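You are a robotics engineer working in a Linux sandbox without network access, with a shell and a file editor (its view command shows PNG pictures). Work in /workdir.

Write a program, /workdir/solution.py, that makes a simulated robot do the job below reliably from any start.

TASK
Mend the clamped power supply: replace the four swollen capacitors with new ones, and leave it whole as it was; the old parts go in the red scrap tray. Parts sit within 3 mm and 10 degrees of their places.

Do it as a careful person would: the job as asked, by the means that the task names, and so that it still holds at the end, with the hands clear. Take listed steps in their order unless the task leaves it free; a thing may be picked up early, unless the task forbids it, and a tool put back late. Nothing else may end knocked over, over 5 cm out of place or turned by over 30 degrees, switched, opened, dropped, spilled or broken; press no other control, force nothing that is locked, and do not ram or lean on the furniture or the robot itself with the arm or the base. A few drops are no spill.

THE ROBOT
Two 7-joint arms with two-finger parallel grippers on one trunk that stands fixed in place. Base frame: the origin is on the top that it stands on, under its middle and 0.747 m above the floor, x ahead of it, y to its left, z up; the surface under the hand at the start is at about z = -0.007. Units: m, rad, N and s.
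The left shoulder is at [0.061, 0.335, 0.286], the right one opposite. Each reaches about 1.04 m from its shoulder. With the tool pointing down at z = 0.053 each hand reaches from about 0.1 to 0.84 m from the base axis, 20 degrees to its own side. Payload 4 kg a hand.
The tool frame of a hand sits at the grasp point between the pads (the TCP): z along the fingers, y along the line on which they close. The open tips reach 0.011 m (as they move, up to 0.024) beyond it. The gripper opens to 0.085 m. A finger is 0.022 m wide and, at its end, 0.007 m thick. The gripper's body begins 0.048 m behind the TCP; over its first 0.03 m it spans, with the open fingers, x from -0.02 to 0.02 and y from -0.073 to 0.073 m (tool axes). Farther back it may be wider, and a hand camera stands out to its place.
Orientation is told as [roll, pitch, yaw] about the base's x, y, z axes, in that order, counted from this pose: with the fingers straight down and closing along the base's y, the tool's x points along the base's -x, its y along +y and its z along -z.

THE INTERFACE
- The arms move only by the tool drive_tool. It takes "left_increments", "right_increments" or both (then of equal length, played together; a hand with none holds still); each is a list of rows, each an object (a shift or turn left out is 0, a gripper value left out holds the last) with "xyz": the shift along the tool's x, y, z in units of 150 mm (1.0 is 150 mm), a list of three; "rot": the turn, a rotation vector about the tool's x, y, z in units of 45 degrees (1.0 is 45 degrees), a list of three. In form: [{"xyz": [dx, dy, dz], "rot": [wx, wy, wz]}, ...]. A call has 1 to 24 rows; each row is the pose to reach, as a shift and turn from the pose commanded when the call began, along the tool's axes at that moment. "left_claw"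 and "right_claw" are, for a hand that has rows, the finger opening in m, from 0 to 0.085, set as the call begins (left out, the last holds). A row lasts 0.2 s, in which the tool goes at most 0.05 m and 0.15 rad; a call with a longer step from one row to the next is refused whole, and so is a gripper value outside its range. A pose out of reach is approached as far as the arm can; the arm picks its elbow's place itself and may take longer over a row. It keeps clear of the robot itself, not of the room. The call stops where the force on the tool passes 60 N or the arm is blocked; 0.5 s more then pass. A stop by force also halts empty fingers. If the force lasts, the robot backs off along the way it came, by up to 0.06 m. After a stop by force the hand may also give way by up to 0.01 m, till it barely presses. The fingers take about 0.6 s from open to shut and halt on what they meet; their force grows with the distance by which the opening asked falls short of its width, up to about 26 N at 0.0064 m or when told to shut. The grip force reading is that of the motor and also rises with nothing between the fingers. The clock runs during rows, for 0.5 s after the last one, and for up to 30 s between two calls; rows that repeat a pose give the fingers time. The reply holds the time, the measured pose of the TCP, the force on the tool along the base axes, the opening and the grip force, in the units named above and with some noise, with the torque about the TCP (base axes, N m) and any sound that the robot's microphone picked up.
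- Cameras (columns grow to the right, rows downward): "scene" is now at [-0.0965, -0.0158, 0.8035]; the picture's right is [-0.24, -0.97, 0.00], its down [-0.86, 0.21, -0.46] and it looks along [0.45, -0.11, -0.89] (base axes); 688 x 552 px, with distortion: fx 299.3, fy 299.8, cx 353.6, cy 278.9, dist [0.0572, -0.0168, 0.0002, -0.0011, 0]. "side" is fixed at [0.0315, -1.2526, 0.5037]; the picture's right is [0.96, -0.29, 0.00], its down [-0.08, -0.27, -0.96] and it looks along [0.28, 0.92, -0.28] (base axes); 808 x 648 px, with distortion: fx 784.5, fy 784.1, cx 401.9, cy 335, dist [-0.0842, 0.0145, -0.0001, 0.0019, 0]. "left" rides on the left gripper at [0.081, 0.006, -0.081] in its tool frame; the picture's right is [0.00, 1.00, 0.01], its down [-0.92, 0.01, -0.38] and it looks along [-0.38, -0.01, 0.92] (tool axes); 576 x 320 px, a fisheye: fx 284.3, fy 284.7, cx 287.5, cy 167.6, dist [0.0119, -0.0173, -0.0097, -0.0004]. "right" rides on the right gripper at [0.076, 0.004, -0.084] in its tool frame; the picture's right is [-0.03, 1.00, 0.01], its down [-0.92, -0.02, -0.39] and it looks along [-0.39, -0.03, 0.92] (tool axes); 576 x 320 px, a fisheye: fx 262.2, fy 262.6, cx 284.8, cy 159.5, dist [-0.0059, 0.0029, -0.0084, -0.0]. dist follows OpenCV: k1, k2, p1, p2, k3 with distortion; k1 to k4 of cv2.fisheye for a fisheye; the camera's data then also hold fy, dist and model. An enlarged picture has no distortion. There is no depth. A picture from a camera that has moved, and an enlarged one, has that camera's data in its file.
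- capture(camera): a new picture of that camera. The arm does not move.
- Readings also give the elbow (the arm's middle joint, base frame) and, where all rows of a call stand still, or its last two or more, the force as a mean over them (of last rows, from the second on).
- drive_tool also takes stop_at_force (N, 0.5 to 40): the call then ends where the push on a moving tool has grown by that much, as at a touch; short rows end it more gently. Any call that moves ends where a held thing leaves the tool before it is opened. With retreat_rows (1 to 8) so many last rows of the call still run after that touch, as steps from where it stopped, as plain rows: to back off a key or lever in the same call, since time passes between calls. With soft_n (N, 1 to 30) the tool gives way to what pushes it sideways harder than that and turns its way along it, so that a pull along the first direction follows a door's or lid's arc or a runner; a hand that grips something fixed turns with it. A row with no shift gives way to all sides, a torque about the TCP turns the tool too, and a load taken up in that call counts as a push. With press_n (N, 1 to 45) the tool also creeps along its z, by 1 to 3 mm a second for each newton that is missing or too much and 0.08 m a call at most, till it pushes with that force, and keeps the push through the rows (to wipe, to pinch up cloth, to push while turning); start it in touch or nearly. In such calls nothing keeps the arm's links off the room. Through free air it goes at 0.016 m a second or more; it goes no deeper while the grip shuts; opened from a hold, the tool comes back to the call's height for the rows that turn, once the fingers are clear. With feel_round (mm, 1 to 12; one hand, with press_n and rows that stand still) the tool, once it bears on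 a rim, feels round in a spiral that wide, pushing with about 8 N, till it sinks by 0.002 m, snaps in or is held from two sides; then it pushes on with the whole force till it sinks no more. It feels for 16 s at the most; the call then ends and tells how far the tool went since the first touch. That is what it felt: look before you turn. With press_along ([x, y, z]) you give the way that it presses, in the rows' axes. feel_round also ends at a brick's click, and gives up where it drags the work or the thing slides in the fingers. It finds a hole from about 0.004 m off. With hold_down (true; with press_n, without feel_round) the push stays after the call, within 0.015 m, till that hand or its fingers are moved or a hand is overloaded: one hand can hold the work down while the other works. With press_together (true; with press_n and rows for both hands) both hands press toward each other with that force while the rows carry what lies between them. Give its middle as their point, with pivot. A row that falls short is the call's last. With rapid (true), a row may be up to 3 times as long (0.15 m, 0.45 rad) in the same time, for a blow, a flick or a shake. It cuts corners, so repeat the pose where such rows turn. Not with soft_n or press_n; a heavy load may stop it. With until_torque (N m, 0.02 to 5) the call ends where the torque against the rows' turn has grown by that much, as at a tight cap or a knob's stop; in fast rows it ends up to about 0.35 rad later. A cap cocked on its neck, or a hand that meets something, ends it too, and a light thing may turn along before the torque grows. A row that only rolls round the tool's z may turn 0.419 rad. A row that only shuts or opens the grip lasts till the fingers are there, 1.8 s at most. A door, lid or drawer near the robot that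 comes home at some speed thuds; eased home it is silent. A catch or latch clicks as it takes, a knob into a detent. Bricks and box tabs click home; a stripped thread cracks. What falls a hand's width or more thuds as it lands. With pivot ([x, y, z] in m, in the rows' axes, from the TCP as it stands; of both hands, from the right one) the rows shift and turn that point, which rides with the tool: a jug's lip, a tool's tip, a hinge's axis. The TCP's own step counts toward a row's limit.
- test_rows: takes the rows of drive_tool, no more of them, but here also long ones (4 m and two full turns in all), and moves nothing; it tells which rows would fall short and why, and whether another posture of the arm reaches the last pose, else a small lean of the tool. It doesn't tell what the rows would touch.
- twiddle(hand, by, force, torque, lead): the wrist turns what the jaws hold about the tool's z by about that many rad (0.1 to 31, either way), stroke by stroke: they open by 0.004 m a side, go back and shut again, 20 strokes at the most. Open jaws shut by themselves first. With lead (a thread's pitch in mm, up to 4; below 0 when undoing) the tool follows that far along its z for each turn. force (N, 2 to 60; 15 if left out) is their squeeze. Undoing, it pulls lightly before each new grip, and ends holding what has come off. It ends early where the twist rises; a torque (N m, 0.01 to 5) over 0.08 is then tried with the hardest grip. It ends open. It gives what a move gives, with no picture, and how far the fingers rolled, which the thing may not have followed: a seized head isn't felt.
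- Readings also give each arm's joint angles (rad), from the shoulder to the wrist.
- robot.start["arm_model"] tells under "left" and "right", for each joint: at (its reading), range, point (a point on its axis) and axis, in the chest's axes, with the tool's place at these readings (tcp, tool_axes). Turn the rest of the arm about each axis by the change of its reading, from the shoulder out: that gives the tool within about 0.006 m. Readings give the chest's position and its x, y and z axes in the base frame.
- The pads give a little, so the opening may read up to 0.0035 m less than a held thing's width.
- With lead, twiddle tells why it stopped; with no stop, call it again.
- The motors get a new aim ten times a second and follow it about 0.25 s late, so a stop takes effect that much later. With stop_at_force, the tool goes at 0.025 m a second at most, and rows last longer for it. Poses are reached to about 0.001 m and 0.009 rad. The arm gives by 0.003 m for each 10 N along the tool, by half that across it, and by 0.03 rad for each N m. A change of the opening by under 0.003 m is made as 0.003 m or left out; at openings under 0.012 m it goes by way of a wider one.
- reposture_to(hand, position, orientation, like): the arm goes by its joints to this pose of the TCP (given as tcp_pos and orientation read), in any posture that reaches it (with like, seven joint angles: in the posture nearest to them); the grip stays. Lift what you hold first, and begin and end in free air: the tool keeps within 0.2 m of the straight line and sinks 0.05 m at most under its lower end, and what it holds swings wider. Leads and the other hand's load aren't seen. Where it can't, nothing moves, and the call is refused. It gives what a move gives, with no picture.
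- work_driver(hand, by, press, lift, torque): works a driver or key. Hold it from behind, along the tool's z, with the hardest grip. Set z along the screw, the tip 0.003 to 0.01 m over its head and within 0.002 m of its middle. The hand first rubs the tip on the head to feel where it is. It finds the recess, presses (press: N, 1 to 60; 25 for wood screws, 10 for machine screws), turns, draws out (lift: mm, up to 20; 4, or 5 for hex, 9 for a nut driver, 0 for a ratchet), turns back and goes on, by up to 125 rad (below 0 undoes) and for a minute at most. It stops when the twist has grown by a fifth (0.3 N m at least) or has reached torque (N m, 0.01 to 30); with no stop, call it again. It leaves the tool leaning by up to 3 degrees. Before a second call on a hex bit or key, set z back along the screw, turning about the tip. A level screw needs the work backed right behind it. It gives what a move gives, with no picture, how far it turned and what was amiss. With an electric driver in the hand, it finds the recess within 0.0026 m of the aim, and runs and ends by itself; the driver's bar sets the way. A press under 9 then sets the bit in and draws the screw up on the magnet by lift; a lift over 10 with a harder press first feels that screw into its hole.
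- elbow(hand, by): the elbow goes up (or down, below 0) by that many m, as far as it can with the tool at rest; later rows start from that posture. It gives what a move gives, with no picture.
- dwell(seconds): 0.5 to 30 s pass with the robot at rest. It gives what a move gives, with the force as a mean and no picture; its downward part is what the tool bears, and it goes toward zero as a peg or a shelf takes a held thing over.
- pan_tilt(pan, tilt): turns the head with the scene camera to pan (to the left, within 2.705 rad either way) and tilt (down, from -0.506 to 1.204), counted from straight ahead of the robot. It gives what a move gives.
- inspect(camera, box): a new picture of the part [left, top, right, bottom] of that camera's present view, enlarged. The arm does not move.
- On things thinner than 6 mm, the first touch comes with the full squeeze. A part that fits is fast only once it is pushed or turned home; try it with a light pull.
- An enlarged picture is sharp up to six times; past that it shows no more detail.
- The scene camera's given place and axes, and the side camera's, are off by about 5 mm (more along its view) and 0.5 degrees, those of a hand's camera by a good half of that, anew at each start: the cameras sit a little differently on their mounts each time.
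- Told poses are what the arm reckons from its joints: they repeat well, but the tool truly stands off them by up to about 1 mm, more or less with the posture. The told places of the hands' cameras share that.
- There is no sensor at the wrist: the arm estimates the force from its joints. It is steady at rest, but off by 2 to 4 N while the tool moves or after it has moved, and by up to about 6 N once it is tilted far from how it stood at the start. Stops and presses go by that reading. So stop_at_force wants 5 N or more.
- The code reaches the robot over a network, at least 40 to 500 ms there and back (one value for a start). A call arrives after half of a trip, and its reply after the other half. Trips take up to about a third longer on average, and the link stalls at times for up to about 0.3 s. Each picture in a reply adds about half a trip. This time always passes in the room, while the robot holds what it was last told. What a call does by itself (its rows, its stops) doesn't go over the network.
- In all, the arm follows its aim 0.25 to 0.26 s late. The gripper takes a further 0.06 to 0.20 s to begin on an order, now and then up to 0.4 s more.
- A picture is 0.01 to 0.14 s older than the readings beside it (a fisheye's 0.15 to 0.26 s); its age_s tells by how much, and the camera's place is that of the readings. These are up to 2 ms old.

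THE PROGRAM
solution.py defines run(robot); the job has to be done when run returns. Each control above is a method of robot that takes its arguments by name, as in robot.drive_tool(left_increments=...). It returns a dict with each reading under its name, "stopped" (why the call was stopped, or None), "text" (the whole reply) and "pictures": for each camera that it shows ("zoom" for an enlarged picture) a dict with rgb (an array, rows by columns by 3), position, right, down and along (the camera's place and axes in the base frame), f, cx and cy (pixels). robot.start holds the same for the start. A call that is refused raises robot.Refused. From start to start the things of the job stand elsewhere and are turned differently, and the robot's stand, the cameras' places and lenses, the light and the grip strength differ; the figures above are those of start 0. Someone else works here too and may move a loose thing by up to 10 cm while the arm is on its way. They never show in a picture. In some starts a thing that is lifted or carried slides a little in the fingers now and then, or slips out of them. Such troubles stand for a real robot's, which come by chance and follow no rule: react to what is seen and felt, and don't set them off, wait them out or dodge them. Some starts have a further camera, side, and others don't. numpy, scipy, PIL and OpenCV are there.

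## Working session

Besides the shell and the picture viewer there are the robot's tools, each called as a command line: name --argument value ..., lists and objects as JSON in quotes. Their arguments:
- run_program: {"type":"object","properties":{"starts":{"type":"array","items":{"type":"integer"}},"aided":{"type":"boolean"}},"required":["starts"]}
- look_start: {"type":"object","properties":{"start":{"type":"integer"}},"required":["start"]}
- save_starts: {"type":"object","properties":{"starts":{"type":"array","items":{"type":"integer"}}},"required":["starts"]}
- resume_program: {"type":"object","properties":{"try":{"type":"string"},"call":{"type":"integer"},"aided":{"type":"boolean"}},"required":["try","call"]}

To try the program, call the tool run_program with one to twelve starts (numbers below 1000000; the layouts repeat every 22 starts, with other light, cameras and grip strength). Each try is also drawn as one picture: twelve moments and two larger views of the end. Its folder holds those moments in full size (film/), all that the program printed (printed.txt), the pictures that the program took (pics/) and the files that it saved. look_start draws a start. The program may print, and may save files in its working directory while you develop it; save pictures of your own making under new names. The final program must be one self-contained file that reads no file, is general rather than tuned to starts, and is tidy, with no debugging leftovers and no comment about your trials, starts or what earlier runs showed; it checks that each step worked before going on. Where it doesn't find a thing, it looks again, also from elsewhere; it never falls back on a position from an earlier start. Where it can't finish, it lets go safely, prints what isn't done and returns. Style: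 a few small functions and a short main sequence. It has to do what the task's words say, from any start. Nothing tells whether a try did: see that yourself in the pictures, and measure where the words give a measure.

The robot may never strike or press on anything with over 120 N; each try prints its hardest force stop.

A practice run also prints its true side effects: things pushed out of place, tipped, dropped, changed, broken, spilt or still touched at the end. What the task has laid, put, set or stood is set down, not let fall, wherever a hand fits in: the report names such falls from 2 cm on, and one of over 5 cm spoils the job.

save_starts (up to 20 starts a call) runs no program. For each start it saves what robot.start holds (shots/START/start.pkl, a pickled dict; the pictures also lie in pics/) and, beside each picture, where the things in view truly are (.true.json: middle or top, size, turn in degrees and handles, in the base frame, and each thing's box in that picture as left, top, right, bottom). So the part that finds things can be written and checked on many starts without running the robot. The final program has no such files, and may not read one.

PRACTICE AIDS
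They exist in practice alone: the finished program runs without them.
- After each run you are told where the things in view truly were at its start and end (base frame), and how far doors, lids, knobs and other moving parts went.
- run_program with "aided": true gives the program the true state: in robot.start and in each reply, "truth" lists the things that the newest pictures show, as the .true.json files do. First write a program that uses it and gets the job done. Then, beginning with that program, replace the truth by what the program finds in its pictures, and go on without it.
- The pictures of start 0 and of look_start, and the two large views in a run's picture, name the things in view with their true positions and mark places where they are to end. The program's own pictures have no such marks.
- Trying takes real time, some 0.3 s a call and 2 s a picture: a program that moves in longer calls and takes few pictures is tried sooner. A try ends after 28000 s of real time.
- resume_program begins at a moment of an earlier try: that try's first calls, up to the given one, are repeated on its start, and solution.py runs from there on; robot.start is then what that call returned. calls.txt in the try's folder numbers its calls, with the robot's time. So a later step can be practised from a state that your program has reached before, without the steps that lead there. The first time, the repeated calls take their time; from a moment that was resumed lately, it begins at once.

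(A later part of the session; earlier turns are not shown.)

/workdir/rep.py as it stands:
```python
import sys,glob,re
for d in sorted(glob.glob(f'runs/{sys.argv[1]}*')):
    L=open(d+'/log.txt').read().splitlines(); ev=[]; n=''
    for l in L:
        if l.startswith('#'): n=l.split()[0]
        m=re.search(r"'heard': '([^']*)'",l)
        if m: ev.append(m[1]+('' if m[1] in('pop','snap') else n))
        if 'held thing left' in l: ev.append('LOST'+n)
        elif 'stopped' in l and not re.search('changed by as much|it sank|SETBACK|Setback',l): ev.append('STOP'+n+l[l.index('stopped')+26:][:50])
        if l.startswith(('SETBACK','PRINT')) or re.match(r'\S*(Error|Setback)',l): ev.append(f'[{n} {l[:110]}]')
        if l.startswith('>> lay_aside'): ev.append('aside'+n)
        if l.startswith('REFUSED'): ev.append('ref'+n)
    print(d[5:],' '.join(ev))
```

run_program --starts '[42,47,45,46,62,60,63,57,59,56,65,50]' --aided true

```text
start 42: the program ran to its end; ended at 838 s after 421 calls; force stops 0; side effects: none; picture: runs/025_start42/film.png
truly, at the start (base frame, m): new capacitor middle [0.494, -0.193, 0.018], turned 42.0 degrees; new capacitor middle [0.317, -0.34, 0.018], turned -89.0 degrees; new capacitor middle [0.234, -0.304, 0.014], turned 1.0 degrees; new capacitor middle [0.41, -0.338, 0.014], turned -48.0 degrees; swollen capacitor middle [0.353, -0.063, 0.045], turned -96.0 degrees; swollen capacitor middle [0.41, -0.07, 0.045], turned -96.0 degrees; swollen capacitor middle [0.302, -0.165, 0.043], turned -96.0 degrees; swollen capacitor middle [0.354, -0.17, 0.043], turned -96.0 degrees; red scrap tray top [0.357, 0.241, 0.009], turned 101.0 degrees; capacitor leaflet middle [0.628, -0.019, 0.134], turned -89.0 degrees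; blue job board middle [0.464, 0.027, 0.005], turned -89.0 degrees; clamped power supply middle [0.36, -0.109, 0.029], turned -96.0 degrees; red scrap tray middle [0.357, 0.241, 0.023], turned 101.0 degrees
truly, at the end (base frame, m): new capacitor middle [0.41, -0.07, 0.044], turned -96.0 degrees; new capacitor middle [0.353, -0.064, 0.044], turned -96.0 degrees; new capacitor middle [0.303, -0.165, 0.042], turned -96.0 degrees; new capacitor middle [0.354, -0.171, 0.042], turned -96.0 degrees; swollen capacitor middle [0.347, 0.208, 0.022], turned 158.0 degrees; swollen capacitor middle [0.392, 0.224, 0.022], turned 164.0 degrees; swollen capacitor middle [0.325, 0.257, 0.018], turned 171.0 degrees; swollen capacitor middle [0.363, 0.259, 0.018], turned -10.0 degrees; red scrap tray top [0.357, 0.241, 0.009], turned 101.0 degrees

start 47: the program ran to its end; ended at 803 s after 416 calls; force stops 0; side effects: none; picture: runs/025_start47/film.png
truly, at the start (base frame, m): new capacitor middle [0.327, -0.177, 0.021], turned 101.0 degrees; new capacitor middle [0.158, -0.099, 0.009], turned -169.0 degrees; new capacitor middle [0.389, -0.153, 0.017], turned 129.0 degrees; new capacitor middle [0.178, -0.033, 0.017], turned 93.0 degrees; swollen capacitor middle [0.443, 0.035, 0.047], turned -163.0 degrees; swollen capacitor middle [0.459, -0.018, 0.047], turned -163.0 degrees; swollen capacitor middle [0.334, 0.042, 0.045], turned -163.0 degrees; swollen capacitor middle [0.348, -0.006, 0.045], turned -163.0 degrees; red scrap tray top [0.736, 0.007, 0.012], turned 151.0 degrees; capacitor leaflet middle [0.506, -0.268, 0.134], turned -176.0 degrees; blue job board middle [0.542, -0.109, 0.009], turned -176.0 degrees; clamped power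 supply middle [0.405, 0.012, 0.031], turned -163.0 degrees
truly, at the end (base frame, m): new capacitor middle [0.443, 0.036, 0.046], turned -163.0 degrees; new capacitor middle [0.459, -0.018, 0.046], turned -163.0 degrees; new capacitor middle [0.334, 0.042, 0.044], turned -163.0 degrees; new capacitor middle [0.348, -0.005, 0.044], turned -163.0 degrees; swollen capacitor middle [0.744, -0.01, 0.024], turned 4.0 degrees; swollen capacitor middle [0.719, 0.037, 0.024], turned 6.0 degrees; swollen capacitor middle [0.772, 0.026, 0.021], turned 1.0 degrees; swollen capacitor middle [0.702, -0.019, 0.021], turned 2.0 degrees; red scrap tray top [0.736, 0.007, 0.012], turned 151.0 degrees

start 45: the program ran to its end; ended at 3419 s after 1429 calls; force stops 0; side effects: pb new3 on the floor; picture: runs/025_start45/film.png
truly, at the start (base frame, m): new capacitor middle [0.187, 0.089, 0.022], turned 176.0 degrees; new capacitor middle [0.137, -0.134, 0.011], turned 47.0 degrees; new capacitor middle [0.171, 0.0, 0.012], turned -180.0 degrees; new capacitor middle [0.174, -0.157, 0.012], turned -131.0 degrees; swollen capacitor middle [0.466, 0.003, 0.049], turned 176.0 degrees; swollen capacitor middle [0.462, -0.053, 0.049], turned 176.0 degrees; swollen capacitor middle [0.365, 0.049, 0.047], turned 176.0 degrees; swollen capacitor middle [0.361, -0.001, 0.047], turned 176.0 degrees; red scrap tray top [0.754, -0.053, 0.014], turned -44.0 degrees; capacitor leaflet middle [0.499, -0.306, 0.139], turned -180.0 degrees; clamped power supply middle [0.421, -0.006, 0.033], turned 176.0 degrees; blue job board middle [0.548, -0.148, 0.01], turned -180.0 degrees; red scrap tray middle [0.754, -0.053, 0.028], turned -44.0 degrees
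truly, at the end (base frame, m): new capacitor middle [0.462, -0.053, 0.048], turned 176.0 degrees; new capacitor middle [0.466, 0.003, 0.048], turned 176.0 degrees; new capacitor middle [-0.416, -0.187, -0.733], turned 1.0 degrees; new capacitor middle [0.361, -0.001, 0.046], turned 176.0 degrees; swollen capacitor middle [0.74, -0.023, 0.027], turned -146.0 degrees; swollen capacitor middle [0.717, -0.065, 0.027], turned -145.0 degrees; swollen capacitor middle [0.763, -0.071, 0.023], turned 31.0 degrees; swollen capacitor middle [0.789, -0.044, 0.023], turned -150.0 degrees; red scrap tray top [0.754, -0.053, 0.014], turned -44.0 degrees
Not done (no new small capacitor is to be found): fit a new C3.

start 46: the program ran to its end; ended at 776 s after 401 calls; force stops 0; side effects: none; picture: runs/025_start46/film.png
truly, at the start (base frame, m): new capacitor middle [0.165, -0.225, 0.024], turned 24.0 degrees; new capacitor middle [0.259, 0.042, 0.024], turned 13.0 degrees; new capacitor middle [0.278, 0.114, 0.02], turned -117.0 degrees; new capacitor middle [0.147, 0.044, 0.016], turned -143.0 degrees; swollen capacitor middle [0.435, -0.01, 0.052], turned -180.0 degrees; swollen capacitor middle [0.436, -0.067, 0.052], turned -180.0 degrees; swollen capacitor middle [0.329, 0.03, 0.049], turned -180.0 degrees; swollen capacitor middle [0.329, -0.022, 0.049], turned -180.0 degrees; red scrap tray top [0.738, -0.05, 0.016], turned -113.0 degrees; capacitor leaflet middle [0.481, -0.308, 0.134], turned -180.0 degrees; blue job board middle [0.53, -0.145, 0.011], turned -180.0 degrees; clamped power supply middle [0.391, -0.022, 0.035], turned -180.0 degrees
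truly, at the end (base frame, m): new capacitor middle [0.436, -0.067, 0.05], turned -180.0 degrees; new capacitor middle [0.435, -0.01, 0.05], turned -180.0 degrees; new capacitor middle [0.329, -0.022, 0.048], turned -180.0 degrees; new capacitor middle [0.329, 0.03, 0.048], turned -180.0 degrees; swollen capacitor middle [0.761, -0.068, 0.028], turned 13.0 degrees; swollen capacitor middle [0.724, -0.022, 0.028], turned -172.0 degrees; swollen capacitor middle [0.705, -0.069, 0.025], turned 20.0 degrees; swollen capacitor middle [0.788, -0.042, 0.025], turned 14.0 degrees; red scrap tray top [0.738, -0.05, 0.016], turned -113.0 degrees

start 62: the program ran to its end; ended at 832 s after 418 calls; force stops 0; side effects: none; picture: runs/025_start62/film.png
truly, at the start (base frame, m): new capacitor middle [0.205, -0.186, 0.022], turned -106.0 degrees; new capacitor middle [0.125, 0.005, 0.011], turned 57.0 degrees; new capacitor middle [0.183, 0.134, 0.007], turned -46.0 degrees; new capacitor middle [0.245, -0.081, 0.019], turned -6.0 degrees; swollen capacitor middle [0.409, -0.02, 0.049], turned -170.0 degrees; swollen capacitor middle [0.419, -0.074, 0.049], turned -170.0 degrees; swollen capacitor middle [0.302, -0.001, 0.046], turned -170.0 degrees; swollen capacitor middle [0.311, -0.05, 0.046], turned -170.0 degrees; red scrap tray top [0.729, -0.033, 0.014], turned -130.0 degrees; capacitor leaflet middle [0.46, -0.302, 0.138], turned 180.0 degrees; blue job board middle [0.508, -0.146, 0.01], turned 180.0 degrees; clamped power supply middle [0.369, -0.039, 0.033], turned -170.0 degrees; red scrap tray middle [0.729, -0.033, 0.029], turned -130.0 degrees
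truly, at the end (base frame, m): new capacitor middle [0.419, -0.073, 0.047], turned -170.0 degrees; new capacitor middle [0.409, -0.02, 0.047], turned -170.0 degrees; new capacitor middle [0.311, -0.05, 0.045], turned -170.0 degrees; new capacitor middle [0.302, -0.001, 0.045], turned -170.0 degrees; swollen capacitor middle [0.73, -0.057, 0.026], turned -175.0 degrees; swollen capacitor middle [0.731, -0.006, 0.026], turned -175.0 degrees; swollen capacitor middle [0.764, -0.031, 0.023], turned -1.0 degrees; swollen capacitor middle [0.695, -0.024, 0.023], turned -4.0 degrees; red scrap tray top [0.729, -0.033, 0.014], turned -130.0 degrees

start 60: the program ran to its end; ended at 829 s after 426 calls; force stops 0; side effects: none; picture: runs/025_start60/film.png
truly, at the start (base frame, m): new capacitor middle [0.502, -0.089, 0.016], turned -68.0 degrees; new capacitor middle [0.307, -0.379, 0.011], turned -71.0 degrees; new capacitor middle [0.149, -0.226, 0.009], turned 27.0 degrees; new capacitor middle [0.205, -0.164, 0.013], turned -177.0 degrees; swollen capacitor middle [0.34, -0.076, 0.044], turned -90.0 degrees; swollen capacitor middle [0.398, -0.076, 0.044], turned -90.0 degrees; swollen capacitor middle [0.301, -0.183, 0.042], turned -90.0 degrees; swollen capacitor middle [0.352, -0.183, 0.042], turned -90.0 degrees; red scrap tray top [0.359, 0.242, 0.007], turned 94.0 degrees; capacitor leaflet middle [0.64, -0.029, 0.134], turned -90.0 degrees; blue job board middle [0.476, 0.02, 0.004], turned -90.0 degrees; clamped power supply middle [0.352, -0.121, 0.027], turned -90.0 degrees; red scrap tray middle [0.359, 0.242, 0.02], turned 94.0 degrees
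truly, at the end (base frame, m): new capacitor middle [0.398, -0.076, 0.042], turned -90.0 degrees; new capacitor middle [0.34, -0.076, 0.042], turned -90.0 degrees; new capacitor middle [0.352, -0.183, 0.04], turned -90.0 degrees; new capacitor middle [0.301, -0.183, 0.04], turned -90.0 degrees; swollen capacitor middle [0.343, 0.215, 0.02], turned -9.0 degrees; swollen capacitor middle [0.384, 0.224, 0.02], turned -15.0 degrees; swollen capacitor middle [0.333, 0.256, 0.016], turned -11.0 degrees; swollen capacitor middle [0.366, 0.258, 0.016], turned -15.0 degrees; red scrap tray top [0.359, 0.242, 0.007], turned 94.0 degrees

start 63: the program ran to its end; ended at 805 s after 408 calls; force stops 0; side effects: none; picture: runs/025_start63/film.png
truly, at the start (base frame, m): new capacitor middle [0.299, -0.402, 0.011], turned -88.0 degrees; new capacitor middle [0.475, -0.205, 0.017], turned 94.0 degrees; new capacitor middle [0.503, -0.302, 0.013], turned -176.0 degrees; new capacitor middle [0.356, -0.51, 0.002], turned -78.0 degrees; swollen capacitor middle [0.342, -0.111, 0.044], turned -101.0 degrees; swollen capacitor middle [0.397, -0.121, 0.044], turned -101.0 degrees; swollen capacitor middle [0.286, -0.205, 0.041], turned -101.0 degrees; swollen capacitor middle [0.335, -0.214, 0.041], turned -101.0 degrees; red scrap tray top [0.373, 0.178, 0.009], turned 85.0 degrees; capacitor leaflet middle [0.614, -0.083, 0.129], turned -93.0 degrees; blue job board middle [0.46, -0.028, 0.005], turned -93.0 degrees; clamped power supply middle [0.346, -0.156, 0.028], turned -101.0 degrees; red scrap tray middle [0.373, 0.178, 0.022], turned 85.0 degrees
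truly, at the end (base frame, m): new capacitor middle [0.343, -0.111, 0.042], turned -101.0 degrees; new capacitor middle [0.397, -0.122, 0.042], turned -101.0 degrees; new capacitor middle [0.287, -0.205, 0.04], turned -100.0 degrees; new capacitor middle [0.335, -0.214, 0.04], turned -101.0 degrees; swollen capacitor middle [0.339, 0.151, 0.021], turned -36.0 degrees; swollen capacitor middle [0.391, 0.153, 0.021], turned 146.0 degrees; swollen capacitor middle [0.403, 0.201, 0.017], turned 152.0 degrees; swollen capacitor middle [0.359, 0.211, 0.017], turned -34.0 degrees; red scrap tray top [0.373, 0.178, 0.009], turned 85.0 degrees

start 57: the program ran to its end; ended at 773 s after 437 calls; force stops 0; side effects: none; picture: runs/025_start57/film.png
truly, at the start (base frame, m): new capacitor middle [0.225, -0.383, 0.009], turned -101.0 degrees; new capacitor middle [0.385, -0.37, 0.009], turned 179.0 degrees; new capacitor middle [0.181, -0.151, 0.017], turned 71.0 degrees; new capacitor middle [0.308, -0.291, 0.033], turned 65.0 degrees; swollen capacitor middle [0.307, -0.091, 0.048], turned -86.0 degrees; swollen capacitor middle [0.362, -0.087, 0.048], turned -86.0 degrees; swollen capacitor middle [0.276, -0.196, 0.045], turned -86.0 degrees; swollen capacitor middle [0.326, -0.192, 0.045], turned -86.0 degrees; red scrap tray top [0.312, 0.229, 0.013], turned 99.0 degrees; capacitor leaflet middle [0.592, -0.04, 0.134], turned -90.0 degrees; blue job board middle [0.435, 0.009, 0.009], turned -90.0 degrees; clamped power supply middle [0.321, -0.133, 0.032], turned -86.0 degrees
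truly, at the end (base frame, m): new capacitor middle [0.306, -0.091, 0.046], turned -86.0 degrees; new capacitor middle [0.362, -0.087, 0.046], turned -86.0 degrees; new capacitor middle [0.276, -0.196, 0.044], turned -86.0 degrees; new capacitor middle [0.326, -0.192, 0.044], turned -86.0 degrees; swollen capacitor middle [0.307, 0.194, 0.025], turned -9.0 degrees; swollen capacitor middle [0.343, 0.21, 0.024], turned -9.0 degrees; swollen capacitor middle [0.318, 0.237, 0.021], turned -11.0 degrees; swollen capacitor middle [0.284, 0.243, 0.021], turned -19.0 degrees; red scrap tray top [0.312, 0.229, 0.013], turned 99.0 degrees

start 59: the program ran to its end; ended at 736 s after 380 calls; force stops 0; side effects: none; picture: runs/025_start59/film.png
truly, at the start (base frame, m): new capacitor middle [0.201, -0.244, 0.018], turned 106.0 degrees; new capacitor middle [0.213, -0.315, 0.018], turned -117.0 degrees; new capacitor middle [0.312, -0.332, 0.021], turned -96.0 degrees; new capacitor middle [0.487, -0.137, 0.014], turned -23.0 degrees; swollen capacitor middle [0.336, -0.082, 0.045], turned -90.0 degrees; swollen capacitor middle [0.392, -0.082, 0.045], turned -90.0 degrees; swollen capacitor middle [0.298, -0.186, 0.042], turned -90.0 degrees; swollen capacitor middle [0.348, -0.185, 0.042], turned -90.0 degrees; red scrap tray top [0.356, 0.238, 0.01], turned 89.0 degrees; capacitor leaflet middle [0.62, -0.029, 0.13], turned -90.0 degrees; blue job board middle [0.462, 0.018, 0.006], turned -90.0 degrees; clamped power supply middle [0.348, -0.125, 0.029], turned -90.0 degrees; red scrap tray middle [0.356, 0.238, 0.024], turned 89.0 degrees
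truly, at the end (base frame, m): new capacitor middle [0.336, -0.082, 0.043], turned -90.0 degrees; new capacitor middle [0.393, -0.082, 0.043], turned -90.0 degrees; new capacitor middle [0.298, -0.186, 0.042], turned -90.0 degrees; new capacitor middle [0.348, -0.185, 0.042], turned -90.0 degrees; swollen capacitor middle [0.335, 0.218, 0.022], turned -12.0 degrees; swollen capacitor middle [0.373, 0.214, 0.022], turned 165.0 degrees; swollen capacitor middle [0.381, 0.251, 0.018], turned -13.0 degrees; swollen capacitor middle [0.337, 0.261, 0.018], turned 168.0 degrees; red scrap tray top [0.357, 0.238, 0.01], turned 89.0 degrees

start 56: the program ran to its end; ended at 681 s after 385 calls; force stops 0; side effects: none; picture: runs/025_start56/film.png
truly, at the start (base frame, m): new capacitor middle [0.164, -0.271, 0.017], turned -28.0 degrees; new capacitor middle [0.452, -0.181, 0.017], turned -22.0 degrees; new capacitor middle [0.171, -0.355, 0.013], turned 112.0 degrees; new capacitor middle [0.23, -0.387, 0.002], turned -138.0 degrees; swollen capacitor middle [0.294, -0.087, 0.044], turned -92.0 degrees; swollen capacitor middle [0.35, -0.089, 0.044], turned -92.0 degrees; swollen capacitor middle [0.252, -0.189, 0.041], turned -92.0 degrees; swollen capacitor middle [0.302, -0.19, 0.041], turned -92.0 degrees; red scrap tray top [0.339, 0.209, 0.009], turned 84.0 degrees; capacitor leaflet middle [0.588, -0.064, 0.129], turned -92.0 degrees; blue job board middle [0.432, -0.01, 0.005], turned -92.0 degrees; clamped power supply middle [0.304, -0.131, 0.028], turned -92.0 degrees; red scrap tray middle [0.339, 0.209, 0.021], turned 84.0 degrees
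truly, at the end (base frame, m): new capacitor middle [0.294, -0.087, 0.042], turned -92.0 degrees; new capacitor middle [0.349, -0.089, 0.042], turned -92.0 degrees; new capacitor middle [0.171, -0.354, 0.013], turned 95.0 degrees; new capacitor middle [0.23, -0.387, 0.002], turned -138.0 degrees; swollen capacitor middle [0.329, 0.175, 0.021], turned -23.0 degrees; swollen capacitor middle [0.373, 0.179, 0.021], turned -28.0 degrees; swollen capacitor middle [0.322, 0.233, 0.017], turned 151.0 degrees; swollen capacitor middle [0.357, 0.23, 0.017], turned -31.0 degrees; red scrap tray top [0.339, 0.209, 0.009], turned 84.0 degrees
Not done (the right arm can't get there (it found no way there; nothing moved)): fit a new C4; fit a new C3.

start 65: the program ran to its end; ended at 916 s after 436 calls; force stops 0; side effects: none; picture: runs/025_start65/film.png
truly, at the start (base frame, m): new capacitor middle [0.263, -0.167, 0.017], turned 11.0 degrees; new capacitor middle [0.268, 0.098, 0.017], turned -74.0 degrees; new capacitor middle [0.072, -0.14, 0.002], turned 153.0 degrees; new capacitor middle [0.12, -0.074, 0.002], turned -22.0 degrees; swollen capacitor middle [0.425, -0.026, 0.044], turned 178.0 degrees; swollen capacitor middle [0.423, -0.082, 0.044], turned 178.0 degrees; swollen capacitor middle [0.322, 0.016, 0.042], turned 178.0 degrees; swollen capacitor middle [0.32, -0.035, 0.042], turned 178.0 degrees; red scrap tray top [0.703, -0.052, 0.009], turned 57.0 degrees; capacitor leaflet middle [0.448, -0.327, 0.13], turned 178.0 degrees; blue job board middle [0.503, -0.17, 0.005], turned 178.0 degrees; clamped power supply middle [0.381, -0.036, 0.028], turned 178.0 degrees
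truly, at the end (base frame, m): new capacitor middle [0.425, -0.026, 0.043], turned 178.0 degrees; new capacitor middle [0.423, -0.082, 0.043], turned 178.0 degrees; new capacitor middle [0.322, 0.016, 0.041], turned 178.0 degrees; new capacitor middle [0.32, -0.034, 0.041], turned 178.0 degrees; swollen capacitor middle [0.712, -0.072, 0.021], turned 4.0 degrees; swollen capacitor middle [0.697, -0.02, 0.021], turned -178.0 degrees; swollen capacitor middle [0.745, -0.049, 0.018], turned -1.0 degrees; swollen capacitor middle [0.664, -0.048, 0.018], turned 5.0 degrees; red scrap tray top [0.703, -0.052, 0.009], turned 57.0 degrees

start 50: the program ran to its end; ended at 2217 s after 1075 calls; force stops 0; side effects: pb new2 on the floor; picture: runs/025_start50/film.png
truly, at the start (base frame, m): new capacitor middle [0.129, 0.143, 0.007], turned -20.0 degrees; new capacitor middle [0.176, -0.071, 0.007], turned 97.0 degrees; new capacitor middle [0.365, 0.111, 0.004], turned 6.0 degrees; new capacitor middle [0.301, 0.109, 0.004], turned 24.0 degrees; swollen capacitor middle [0.469, -0.049, 0.044], turned 174.0 degrees; swollen capacitor middle [0.463, -0.102, 0.044], turned 174.0 degrees; swollen capacitor middle [0.375, -0.001, 0.042], turned 174.0 degrees; swollen capacitor middle [0.37, -0.049, 0.042], turned 174.0 degrees; red scrap tray top [0.735, -0.089, 0.01], turned 168.0 degrees; capacitor leaflet middle [0.485, -0.322, 0.13], turned 177.0 degrees; clamped power supply middle [0.427, -0.055, 0.029], turned 174.0 degrees; blue job board middle [0.539, -0.173, 0.007], turned 177.0 degrees
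truly, at the end (base frame, m): new capacitor middle [0.463, -0.102, 0.042], turned 174.0 degrees; new capacitor middle [-0.228, 0.082, -0.727], turned -72.0 degrees; new capacitor middle [0.365, 0.111, 0.004], turned 6.0 degrees; new capacitor middle [0.301, 0.109, 0.004], turned 24.0 degrees; swollen capacitor middle [0.704, -0.108, 0.022], turned -153.0 degrees; swollen capacitor middle [0.713, -0.071, 0.022], turned 32.0 degrees; swollen capacitor middle [0.762, -0.055, 0.019], turned -149.0 degrees; swollen capacitor middle [0.747, -0.106, 0.019], turned -150.0 degrees; red scrap tray top [0.735, -0.089, 0.01], turned 168.0 degrees
Not done (no new large capacitor is to be found): fit a new C1; fit a new C4; fit a new C3.
```

```bash
cd /workdir && python rep.py 025 | head -150
```

```text
025_start42 ref pop pop pop pop snap aside#209 snap aside#283 ref#304 snap aside#356 snap
025_start45 pop pop pop pop snap snap LOST#266 [#266 SETBACK the right hand doesn't hold the capacitor] thud, thud#268 aside#283 snap [#475 SETBACK no new small capacitor is to be found] [#606 SETBACK no new small capacitor is to be found] [#731 SETBACK no new small capacitor is to be found] ref#738 [#874 SETBACK no new small capacitor is to be found] [#1013 SETBACK no new small capacitor is to be found] [#1130 SETBACK no new small capacitor is to be found] ref#1204 [#1277 SETBACK no new small capacitor is to be found] ref#1284 [#1424 SETBACK no new small capacitor is to be found]
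025_start46 pop pop pop pop snap aside#214 snap snap aside#338 snap
025_start47 pop pop pop pop aside#158 snap ref#221 aside#238 ref#278 ref#278 snap snap snap
025_start50 pop pop pop pop snap aside#207 thud#208 LOST#208 LOST#208 [#208 SETBACK the left arm was stopped on its way (stopped (left hand): the held thing left the tool; the commanded ] thud, thud#210 [#323 SETBACK no new large capacitor is to be found] [#452 SETBACK no new large capacitor is to be found] [#606 SETBACK no new large capacitor is to be found] [#721 SETBACK no new large capacitor is to be found] [#836 SETBACK no new large capacitor is to be found] [#958 SETBACK no new large capacitor is to be found] [#1073 SETBACK no new large capacitor is to be found]
025_start56 pop pop pop pop snap aside#224 snap ref#294 ref#295 ref#296 [#296 SETBACK the right arm can't get there (it found no way there; nothing moved)] ref#303 ref#304 ref#305 [#305 SETBACK the right arm can't get there (it found no way there; nothing moved)] ref#312 ref#313 ref#314 [#314 SETBACK the right arm can't get there (it found no way there; nothing moved)] ref#321 ref#322 ref#323 [#323 SETBACK the right arm can't get there (it found no way there; nothing moved)] ref#330 ref#331 ref#332 [#332 SETBACK the right arm can't get there (it found no way there; nothing moved)] ref#339 ref#340 ref#341 [#341 SETBACK the right arm can't get there (it found no way there; nothing moved)] ref#348 ref#349 ref#350 [#350 SETBACK the right arm can't get there (it found no way there; nothing moved)] ref#357 ref#358 ref#359 [#359 SETBACK the right arm can't get there (it found no way there; nothing moved)]
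025_start57 pop pop pop pop aside#164 snap aside#243 snap snap aside#372 snap
025_start59 ref#27 pop pop pop pop snap snap snap aside#320 snap
025_start60 pop pop pop pop snap aside#218 snap aside#291 snap aside#363 snap
025_start62 pop pop pop pop aside#157 snap aside#230 snap snap aside#356 snap
025_start63 pop pop pop pop snap aside#214 snap snap aside#344 snap
025_start65 pop pop pop pop snap aside#210 snap [#285 SETBACK the left hand doesn't hold the capacitor] [#296 SETBACK the left hand finds no clear way] snap [#349 SETBACK the left hand finds no clear way] snap
```

```bash
cd /workdir && wc -l src/*.py && cat src/b_arm.py src/e_cell.py
```

```text
  154 src/a_base.py
  152 src/b_arm.py
  278 src/c_bench.py
  190 src/d_parts.py
  215 src/e_cell.py
  490 src/f_work.py
 1479 total
# ---------------------------------------------------------------- arms

UPPER_ARM, FOREARM, HAND = 0.421, 0.314, 0.310
TIP = 0.0235                                    # how far the nearly shut tips reach beyond the TCP
PADS_MIDDLE, PADS_SIZE = (11.5, 0, 2.8), (33.6, 11.5)  # mm; the shut pads' side toward the camera
TOP_DEPTH = 0.014                               # how far the tips reach down a can from its top
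PARKED = (0, -0.2, 0, 0.8, 0, 1.5)              # hand high up, out of the head camera's way
DOWNWARD = np.diag([-1.0, 1.0, -1.0])           # the tool's axes at orientation zero


def hand_spheres(opening):
    """Spheres (x, y, z, radius) in the tool frame that cover the fingers, wrist and cameras."""
    gap = opening / 2 / MM
    fingers = [(x, gap + 3.5, z, 3.7) for x in (-7.5, 0, 7.5) for z in (20, 12, 2)]
    fingers += [(x, gap + y, 23, 0.7) for x in (-10.5, 10.5) for y in (0.5, 7)]
    fingers += [(0, gap + 8, 10, 8), (0, gap + 10, -5, 11), (0, gap + 26, -30, 12)]
    fingers += [(x, gap + 12, -25, 10) for x in (-11, 11)] + [(0, 55, -62, 18)]
    body = [(0, 0, -78, 38), (0, 0, -120, 46), (0, 0, -170, 50), (0, 0, -230, 50), (0, 0, -310, 65)]
    body += [(x, y, z, r) for x, z, r in ((90, -95, 28), (-42, -115, 24), (62, -160, 28))
             for y in (-22, 22)]
    return np.array(fingers + [(x, -y, z, r) for x, y, z, r in fingers] + body) * MM


class Arm:
    """One arm with its gripper and camera."""

    def __init__(self, robot, name):
        self.robot, self.name, self.reading = robot, name, robot.start
        model = robot.start["arm_model"][name]
        self.shoulder = np.multiply(model["point"][0], [1, 1, 0]) + robot.start["chest position"]
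        self.limits = np.array(model["range"]).T
        turn = np.sign(model["axis"][0][2])
        self.signs = np.array([turn, 1, -turn, 1, -turn, 1, -turn])
        self.lens = robot.start["pictures"][name]
        self.mount = inv(self.pose) @ frame(*(self.lens[k] for k in ("position", "right", "along")))
        self.mount_error = np.zeros(3)
        self.aim, self.claw = self.pose, self.opening
        self.load = None                        # the capacitor last gripped, in the tool's frame
        self.sounds = ""                        # what was heard since the fingers last moved

    @property
    def pose(self):
        result = pose(self.reading[f"{self.name}_tcp_pos"])
        turn = Rotation.from_euler("xyz", self.reading[f"{self.name}_orientation"])
        result[:3, :3] = turn.as_matrix() @ DOWNWARD
        return result

    @property
    def joints(self):
        return self.signs * self.reading[f"{self.name}_joint angles"]

    @property
    def opening(self):
        return self.reading[f"{self.name}_grip_width"]

    @property
    def parked(self):
        return np.abs(self.joints[:6] - PARKED).max() < 0.1

    @property
    def holding(self):
        return self.claw == 0 and self.opening > 8 * MM

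    def tool_at(self, joints):
        """The tool's poses for joint angles."""
        result = pose(self.shoulder)
        for index, length in enumerate((0, 0, UPPER_ARM, 0, FOREARM, 0, HAND)):
            result = result @ pose(length * Z, joints[..., index, None] * (Y if index % 2 else Z))
        return result @ pose(turn=np.pi * Z)

    def joints_for(self, tools):
        """Joint angles, with the elbow up, for poses of the tool."""
        x, y, z = np.moveaxis(origin(tools) - HAND * axis(tools) - self.shoulder, -1, 0)
        cosine = (x * x + y * y + z * z - UPPER_ARM ** 2 - FOREARM ** 2) / (2 * UPPER_ARM * FOREARM)
        bearing, elbow = np.arctan2(y, x), np.arccos(np.clip(cosine, -1, 1))
        lift = (np.arctan2(np.hypot(x, y), z)
                - np.arctan2(FOREARM * np.sin(elbow), UPPER_ARM + FOREARM * np.cos(elbow)))
        forearm = pose(turn=vectors(0, 0, bearing)) @ pose(turn=vectors(0, lift + elbow, 0))
        wrist = inv(forearm) @ tools
        side = np.where(wrist[..., 0, 2] < 0, -1, 1)
        return np.stack([bearing, lift, 0 * lift, elbow,
                         np.arctan2(side * wrist[..., 1, 2], side * wrist[..., 0, 2]),
                         side * np.arccos(np.clip(wrist[..., 2, 2], -1, 1)),
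                         np.arctan2(-side * wrist[..., 2, 1], side * wrist[..., 2, 0])], axis=-1)

    def elbow_for(self, tools):
        bearing, lift = np.moveaxis(self.joints_for(tools)[..., :2], -1, 0)
        return self.shoulder + UPPER_ARM * circle(bearing, np.sin(lift), np.cos(lift))

    def turn_to(self, tools):
        """How far the joint that has the longest way must turn for each pose."""
        return np.abs(self.joints_for(tools) - self.joints).max(axis=-1)

    def ease(self, tools):
        """By how much (rad) the poses keep the arm from its limits and from a straight wrist."""
        joints = self.joints_for(tools)
        room = np.minimum(joints - self.limits[0], self.limits[1] - joints).min(axis=-1)
        return np.minimum.reduce([room, joints[..., 3] - 0.35, np.abs(joints[..., 5]),
                                  1.5 - np.abs(joints[..., 4])])

    def swing(self, joints, halvings=2):
        """Goes to a posture by the joints, in halves where the whole way is refused."""
        target = self.tool_at(joints)
        angles = Rotation.from_matrix(target[:3, :3] @ DOWNWARD).as_euler("xyz")
        try:
            self.reading = self.robot.reposture_to(
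                hand=self.name, position=origin(target).tolist(), orientation=angles.tolist(),
                like=(self.signs * joints).tolist())
        except self.robot.Refused as refusal:
            if not halvings:
                raise Setback(f"the {self.name} arm can't get there ({refusal})") from refusal
            for stop in ((self.joints + joints) / 2, joints):
                self.swing(stop, halvings - 1)
        self.aim = self.pose if self.reading["stopped"] else target
        if self.reading["stopped"]:
            raise Setback(f"the {self.name} arm was stopped on its way ({self.reading['stopped']})")

    def rows(self, target, step, rest=0):
        """Rows for a straight way to the target, with some more that stay there."""
        way = inv(self.aim) @ target
        shift, turn = origin(way), rotation_vector(way)
        count = int(min(24 - rest, max(norm(shift) / step, norm(turn) / 0.12) + 1))
        shares = np.minimum(np.arange(1, count + rest + 1) / count, 1)
        return {f"{self.name}_increments": [{"xyz": (share * shift / 0.15).tolist(),
                                             "rot": (share * turn / (np.pi / 4)).tolist()}
                                            for share in shares]}

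    def move(self, target, step=0.025, rest=0, claw=None, **options):
        """Goes straight to the target; tells whether the move ran to its end."""
        if claw is not None:
            options[f"{self.name}_claw"] = self.claw = float(claw)
            self.sounds = ""
        self.reading = self.robot.drive_tool(**self.rows(target, step, rest), **options)
        self.sounds += self.reading.get("heard", "")
        arrived = not self.reading["stopped"] and norm(origin(self.pose - target)) < 3 * MM
        self.aim = target if arrived and "press_n" not in options else self.pose
        return arrived

    def shift(self, offset, **options):
        return self.move(pose(offset) @ self.aim, **options)

    def grip(self, opening):
        self.move(self.aim, rest=1, claw=opening)

    def look(self, point, radius):
        """An enlarged picture of what lies within the radius of the point."""
        direction = place(inv(self.pose @ self.mount), point)[0]
        box = zoom_box(self.lens, direction, radius / norm(direction))
        picture = self.robot.inspect(camera=self.name, box=box)["pictures"]["zoom"]
        return View(picture, pose(self.pose[:3, :3] @ self.mount_error))


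# ---------------------------------------------------------------- moving about and looking

GAZES = [{"pan": -0.1, "tilt": 1.05}, {"pan": 0.25, "tilt": 0.95}, {"pan": -0.45, "tilt": 0.95}]
HOPELESS = -3.5                                 # the merit below which a course can't be followed


def downward(point, leans=(0, 0.25, 0.5), yaws=16):
    """Tool poses at the point with the fingers down, turned and leaning all ways."""
    yaw, lean, way = combinations(around(yaws), leans, around(8))
    keep = (lean > 0) | (way == 0)
    return pose(point, circle(way, lean)[keep]) @ frame(0, circle(yaw[keep]), -Z)


def backed(tools, *distances):
    """For each tool pose, those that lie so far back along its fingers."""
    return tools[..., None, :, :] @ pose(-np.outer(distances, Z))


def sphere_room(boxes, tools, opening):
    """Where the hand's spheres are at the tool's poses, and how far each is from the boxes."""
    spheres = hand_spheres(opening)
    middles = place(tools, spheres[:, :3])
    return middles, distance_to(boxes, middles) - spheres[:, 3]


def clearance(boxes, tools, opening):
    return sphere_room(boxes, tools, opening)[1].min(axis=-1)


def detours(arm, goal, spread):
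    """Routes to the goal by two stops each, which lie about the spread off the straight way."""
    shares = np.sort(RANDOM.uniform(-0.3, 1.3, (60, 2, 2)).clip(0, 1), axis=1)
    on_way = arm.tool_at(arm.joints + shares.repeat([6, 1], axis=2) * (goal - arm.joints))
    stops = pose(spread * (Z + RANDOM.normal(0, 0.6, (60, 2, 3)))) @ on_way
    ease = arm.ease(stops).min(axis=1)
    postures = arm.joints_for(stops[ease >= min(ease.max(), 0.03)])
    return np.array([[arm.joints, *between, goal] for between in postures])


def plan_route(arm, goal, boxes):
    """Postures that lead to the goal, straight or by the lowest of some detours that is clear."""
    routes = np.array([[arm.joints, goal]])
    end_middles, end_rooms = sphere_room(boxes, arm.tool_at(routes[0]), arm.opening)
    for spread in (0.02, 0.04, 0.06, 0.09, 0.13, 0.18, 0.25, 0.25, 0.25, 0):
        ways = np.hstack(np.linspace(routes[:, :-1], routes[:, 1:], 50 // len(routes[0])))
        tools = arm.tool_at(ways)
        middles, rooms = sphere_room(boxes, tools, arm.opening)
        needed = (end_rooms + 0.15 * norm(middles[:, :, None] - end_middles, axis=-1)).min(axis=2)
        clear = np.all(rooms > np.minimum(needed - 4 * MM, 0.03), axis=(1, 2))
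        if clear.any():
            lengths = norm(np.diff(routes, axis=1), axis=2).sum(axis=1)
            effort = origin(tools)[..., 2].max(axis=1) + 0.1 * lengths
            return routes[clear][effort[clear].argmin(), 1:]
        routes = detours(arm, goal, spread)
    raise Setback(f"the {arm.name} hand finds no clear way")


def lean_of(tools):
    return np.arccos(np.clip(-axis(tools)[..., 2], -1, 1))


def shortfall(margins, wanted):
    """0 where all margins are as wide as wanted, -1 where the least is nil, far less beyond."""
    least = margins.min(axis=-1)
    return np.minimum(least / wanted - 1, 0) - 2 * (least < 0)


class Cell:
    """The robot together with what it knows of the bench."""

    def __init__(self, robot):
        self.robot = robot
        self.arms = [Arm(robot, "left"), Arm(robot, "right")]
        self.gazes, self.gaze, self.head_error = cycle(GAZES), None, None
        self.bench, self.seats, self.first_views = None, {}, []
        self.seated, self.loose, self.tried_grips = [], [], []
        self.scrapper, self.laying = None, None  # the arm that fills the tray, and how it does
        self.scrap_area = 0.0                    # how much of the tray's floor is covered

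    def other(self, arm):
        return self.arms[arm is self.arms[0]]

    def obstacles(self, besides=None):
        cans = [can.box() for can in self.seated + self.loose if can is not besides]
        return self.bench.ground() + self.bench.fixtures() + cans

    def free_spot(self):
        """A clear place on the mat that both hands reach."""
        half = np.multiply(MAT_SIZE, self.bench.scale * MM / 2) - 0.07
        spots = place(self.bench.mat, vectors(*combinations(*np.linspace(-half, half, 40).T), 0))
        things = self.bench.fixtures() + [can.box() for can in self.loose]
        room = np.minimum(distance_to(things, spots), 0.085)
        reaches = np.array([norm(spots - arm.shoulder, axis=1) for arm in self.arms])
        return spots[np.argmax(room - 0.15 * np.abs(reaches - 0.58).max(axis=0))]

    def comfort(self, arm, courses, ease=0.22):
        """How well each course (a few tool poses) suits the arm's joints and elbow."""
        walls = self.bench.walls()
        needed = min(distance_to(walls, arm.shoulder), 0.11)
        elbow_room = distance_to(walls, arm.elbow_for(courses)) - needed
        return 1.3 * shortfall(arm.ease(courses) - 0.03, ease) + shortfall(elbow_room, 0.03)

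    def choose(self, courses, opening, arms, besides=None, wanted=0.015, bonus=0.0):
        """The best arm and course (by its index) for room, reach and an upright hand; its merit."""
        room = clearance(self.obstacles(besides), courses, opening)
        merits = bonus + 2 * shortfall(room, wanted) - lean_of(courses[:, 0]) + [
            self.comfort(arm, courses) - 0.08 * arm.turn_to(courses[:, 0]) for arm in arms]
        hand, index = np.unravel_index(merits.argmax(), merits.shape)
        return arms[hand], index, merits.max()

    def park(self, *arms):
        for arm in arms:
            if not arm.parked:
                roll = np.clip(arm.joints[6], -0.3, 0.3)
                self.travel(arm, arm.tool_at(np.append(PARKED, roll)), alone=False)

    def travel(self, arm, target, alone=True):
        """Takes the hand to a far pose; the other one parks first, if this one is to be alone."""
        if alone:
            self.park(self.other(arm))
        for stop in plan_route(arm, arm.joints_for(target), self.obstacles() if self.bench else []):
            arm.swing(stop)

    def head_views(self, tiles):
        """Views of the bench from the head, cut into so many tiles each way."""
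        self.park(*self.arms)
        self.robot.pan_tilt(**self.gaze)
        lens, half, views = self.robot.start["pictures"]["scene"], np.array([0.8, 0.62]) / tiles, []
        for tile in product(range(1 - tiles, tiles, 2), repeat=2):
            box = zoom_box(lens, np.append(0.9 * half * tile, 1), half)
            views.append(View(self.robot.inspect(camera="scene", box=box)["pictures"]["zoom"],
                              self.head_error))
        return views

    def close_views(self, point, radius=0.045, distance=0.1):
        """Views of a point from three sides, by the hand that gets there most easily."""
        triangle = vectors([-0.015, -0.115, -0.115], [0, -0.07, 0.07], 0)
        courses = downward(point, yaws=12)[:, None] @ pose(triangle + distance * (0.45 * X - Z))
        arm, index, merit = self.choose(courses, 0.085, self.arms, wanted=0.025)
        if merit < HOPELESS:
            raise Setback("neither hand gets there to look")
        self.travel(arm, courses[index, 0])
        views = []
        for station in courses[index]:
            arm.move(station, rest=2, claw=0.085)
            views.append(arm.look(point, radius))
        return views

    def sweep(self):
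        """A hand's views of one part of the bench after the other, for what the head can't see."""
        for x, y in product((0.15, 0.4, -0.1, -0.35), (0, -0.26)):
            with suppress(Setback):
                yield self.close_views(place(self.bench.mat, vectors(x, y, 0))[0], 0.2, 0.22)


def calibrate_camera(cell, arm):
    """Finds how far the hand's camera sits off its told place, from a view of the shut pads."""
    courses = downward(cell.free_spot(), (0, 0.25))[:, None] @ pose((0.04, 0, -0.09))
    cell.travel(arm, courses[cell.choose(courses, 0.085, [arm])[1], 0])
    arm.move(arm.aim, rest=6, claw=0)
    told = arm.pose @ frame(np.multiply(PADS_MIDDLE, MM), Z, X)
    seen, _, contrast = fit_rectangle(
        [arm.look(origin(told), 0.04)], told, np.multiply(PADS_SIZE, MM / 2), None,
        (0.002, 0.002, 0.002, 0.003, 0), (1.5 * MM, 0.6 * MM, 0.25 * MM))
    if contrast < 0.5:
        raise Setback(f"the {arm.name} camera doesn't show the pads")
    arm.mount_error += origin(told - seen) @ arm.pose[:3, :3]


def measure_board(cell):
    """The circuit board's pose and the scale of the things, from close by."""
    bench = cell.bench
    views = cell.close_views(origin(bench.board), 0.16, 0.19)
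    board, factor, contrast = fit_rectangle(
        views, bench.board, np.multiply(BOARD_SIZE, bench.scale * MM / 2), BOARD_COLOUR,
        (0.01, 0.01, 0.01, 0.02, 0.03), (8 * MM, 2.5 * MM, 0.8 * MM))
    if contrast < 0.28:
        raise Setback("the circuit board can't be measured")
    return board, bench.scale * factor


def measure_mat(cell):
    """The mat's pose, from close views of the wooden rack that is fixed on it."""
    bench, (x0, x1, y0, y1, top) = cell.bench, np.multiply(RACK, cell.bench.scale * MM)
    rack, half = pose(((x0 + x1) / 2, (y0 + y1) / 2, top)), ((x1 - x0) / 2, (y1 - y0) / 2)
    views = cell.close_views(origin(bench.mat @ rack), 0.16, 0.17)
    seen, _, contrast = fit_rectangle(views, bench.mat @ rack, half, WOOD_COLOUR,
                                      (0.006, 0.006, 0, 0.015, 0), (5 * MM, 2 * MM, MM))
    if contrast < 0.28:
        raise Setback("the wooden rack can't be measured")
    return seen @ inv(rack)


def survey(cell):
    """Maps the bench: roughly from the head, then exactly with the hands' cameras."""
    cell.gaze, cell.head_error = next(cell.gazes), pose()
    overview, = cell.head_views(1)
    board, scale = spot_board(overview)
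    cell.bench = bench = Bench(find_mat(overview, board, scale), board, scale)
    bench.tray, cell.seated = find_tray([overview], bench), list(bench.seats().values())
    for arm in reversed(cell.arms):
        calibrate_camera(cell, arm)
    board, bench.scale = measure_board(cell)
    from_head, _, _ = fit_rectangle(
        [overview], board, np.multiply(BOARD_SIZE, bench.scale * MM / 2), BOARD_COLOUR,
        (0.01, 0.01, 0, 0.02, 0), (10 * MM, 4 * MM, 1.5 * MM))
    cell.head_error = board @ inv(from_head)
    bench.board = board @ pose(BOARD_EDGE * MM * Z)
    bench.mat = bench.board @ inv(from_head) @ find_mat(overview, from_head, bench.scale)
    bench.mat = measure_mat(cell)
    bench.tray = find_tray(cell.close_views(origin(bench.tray[0]), 0.16, 0.17), bench)
    cell.seats, cell.first_views = bench.seats(), cell.head_views(2)
    cell.seated = list(cell.seats.values())
```

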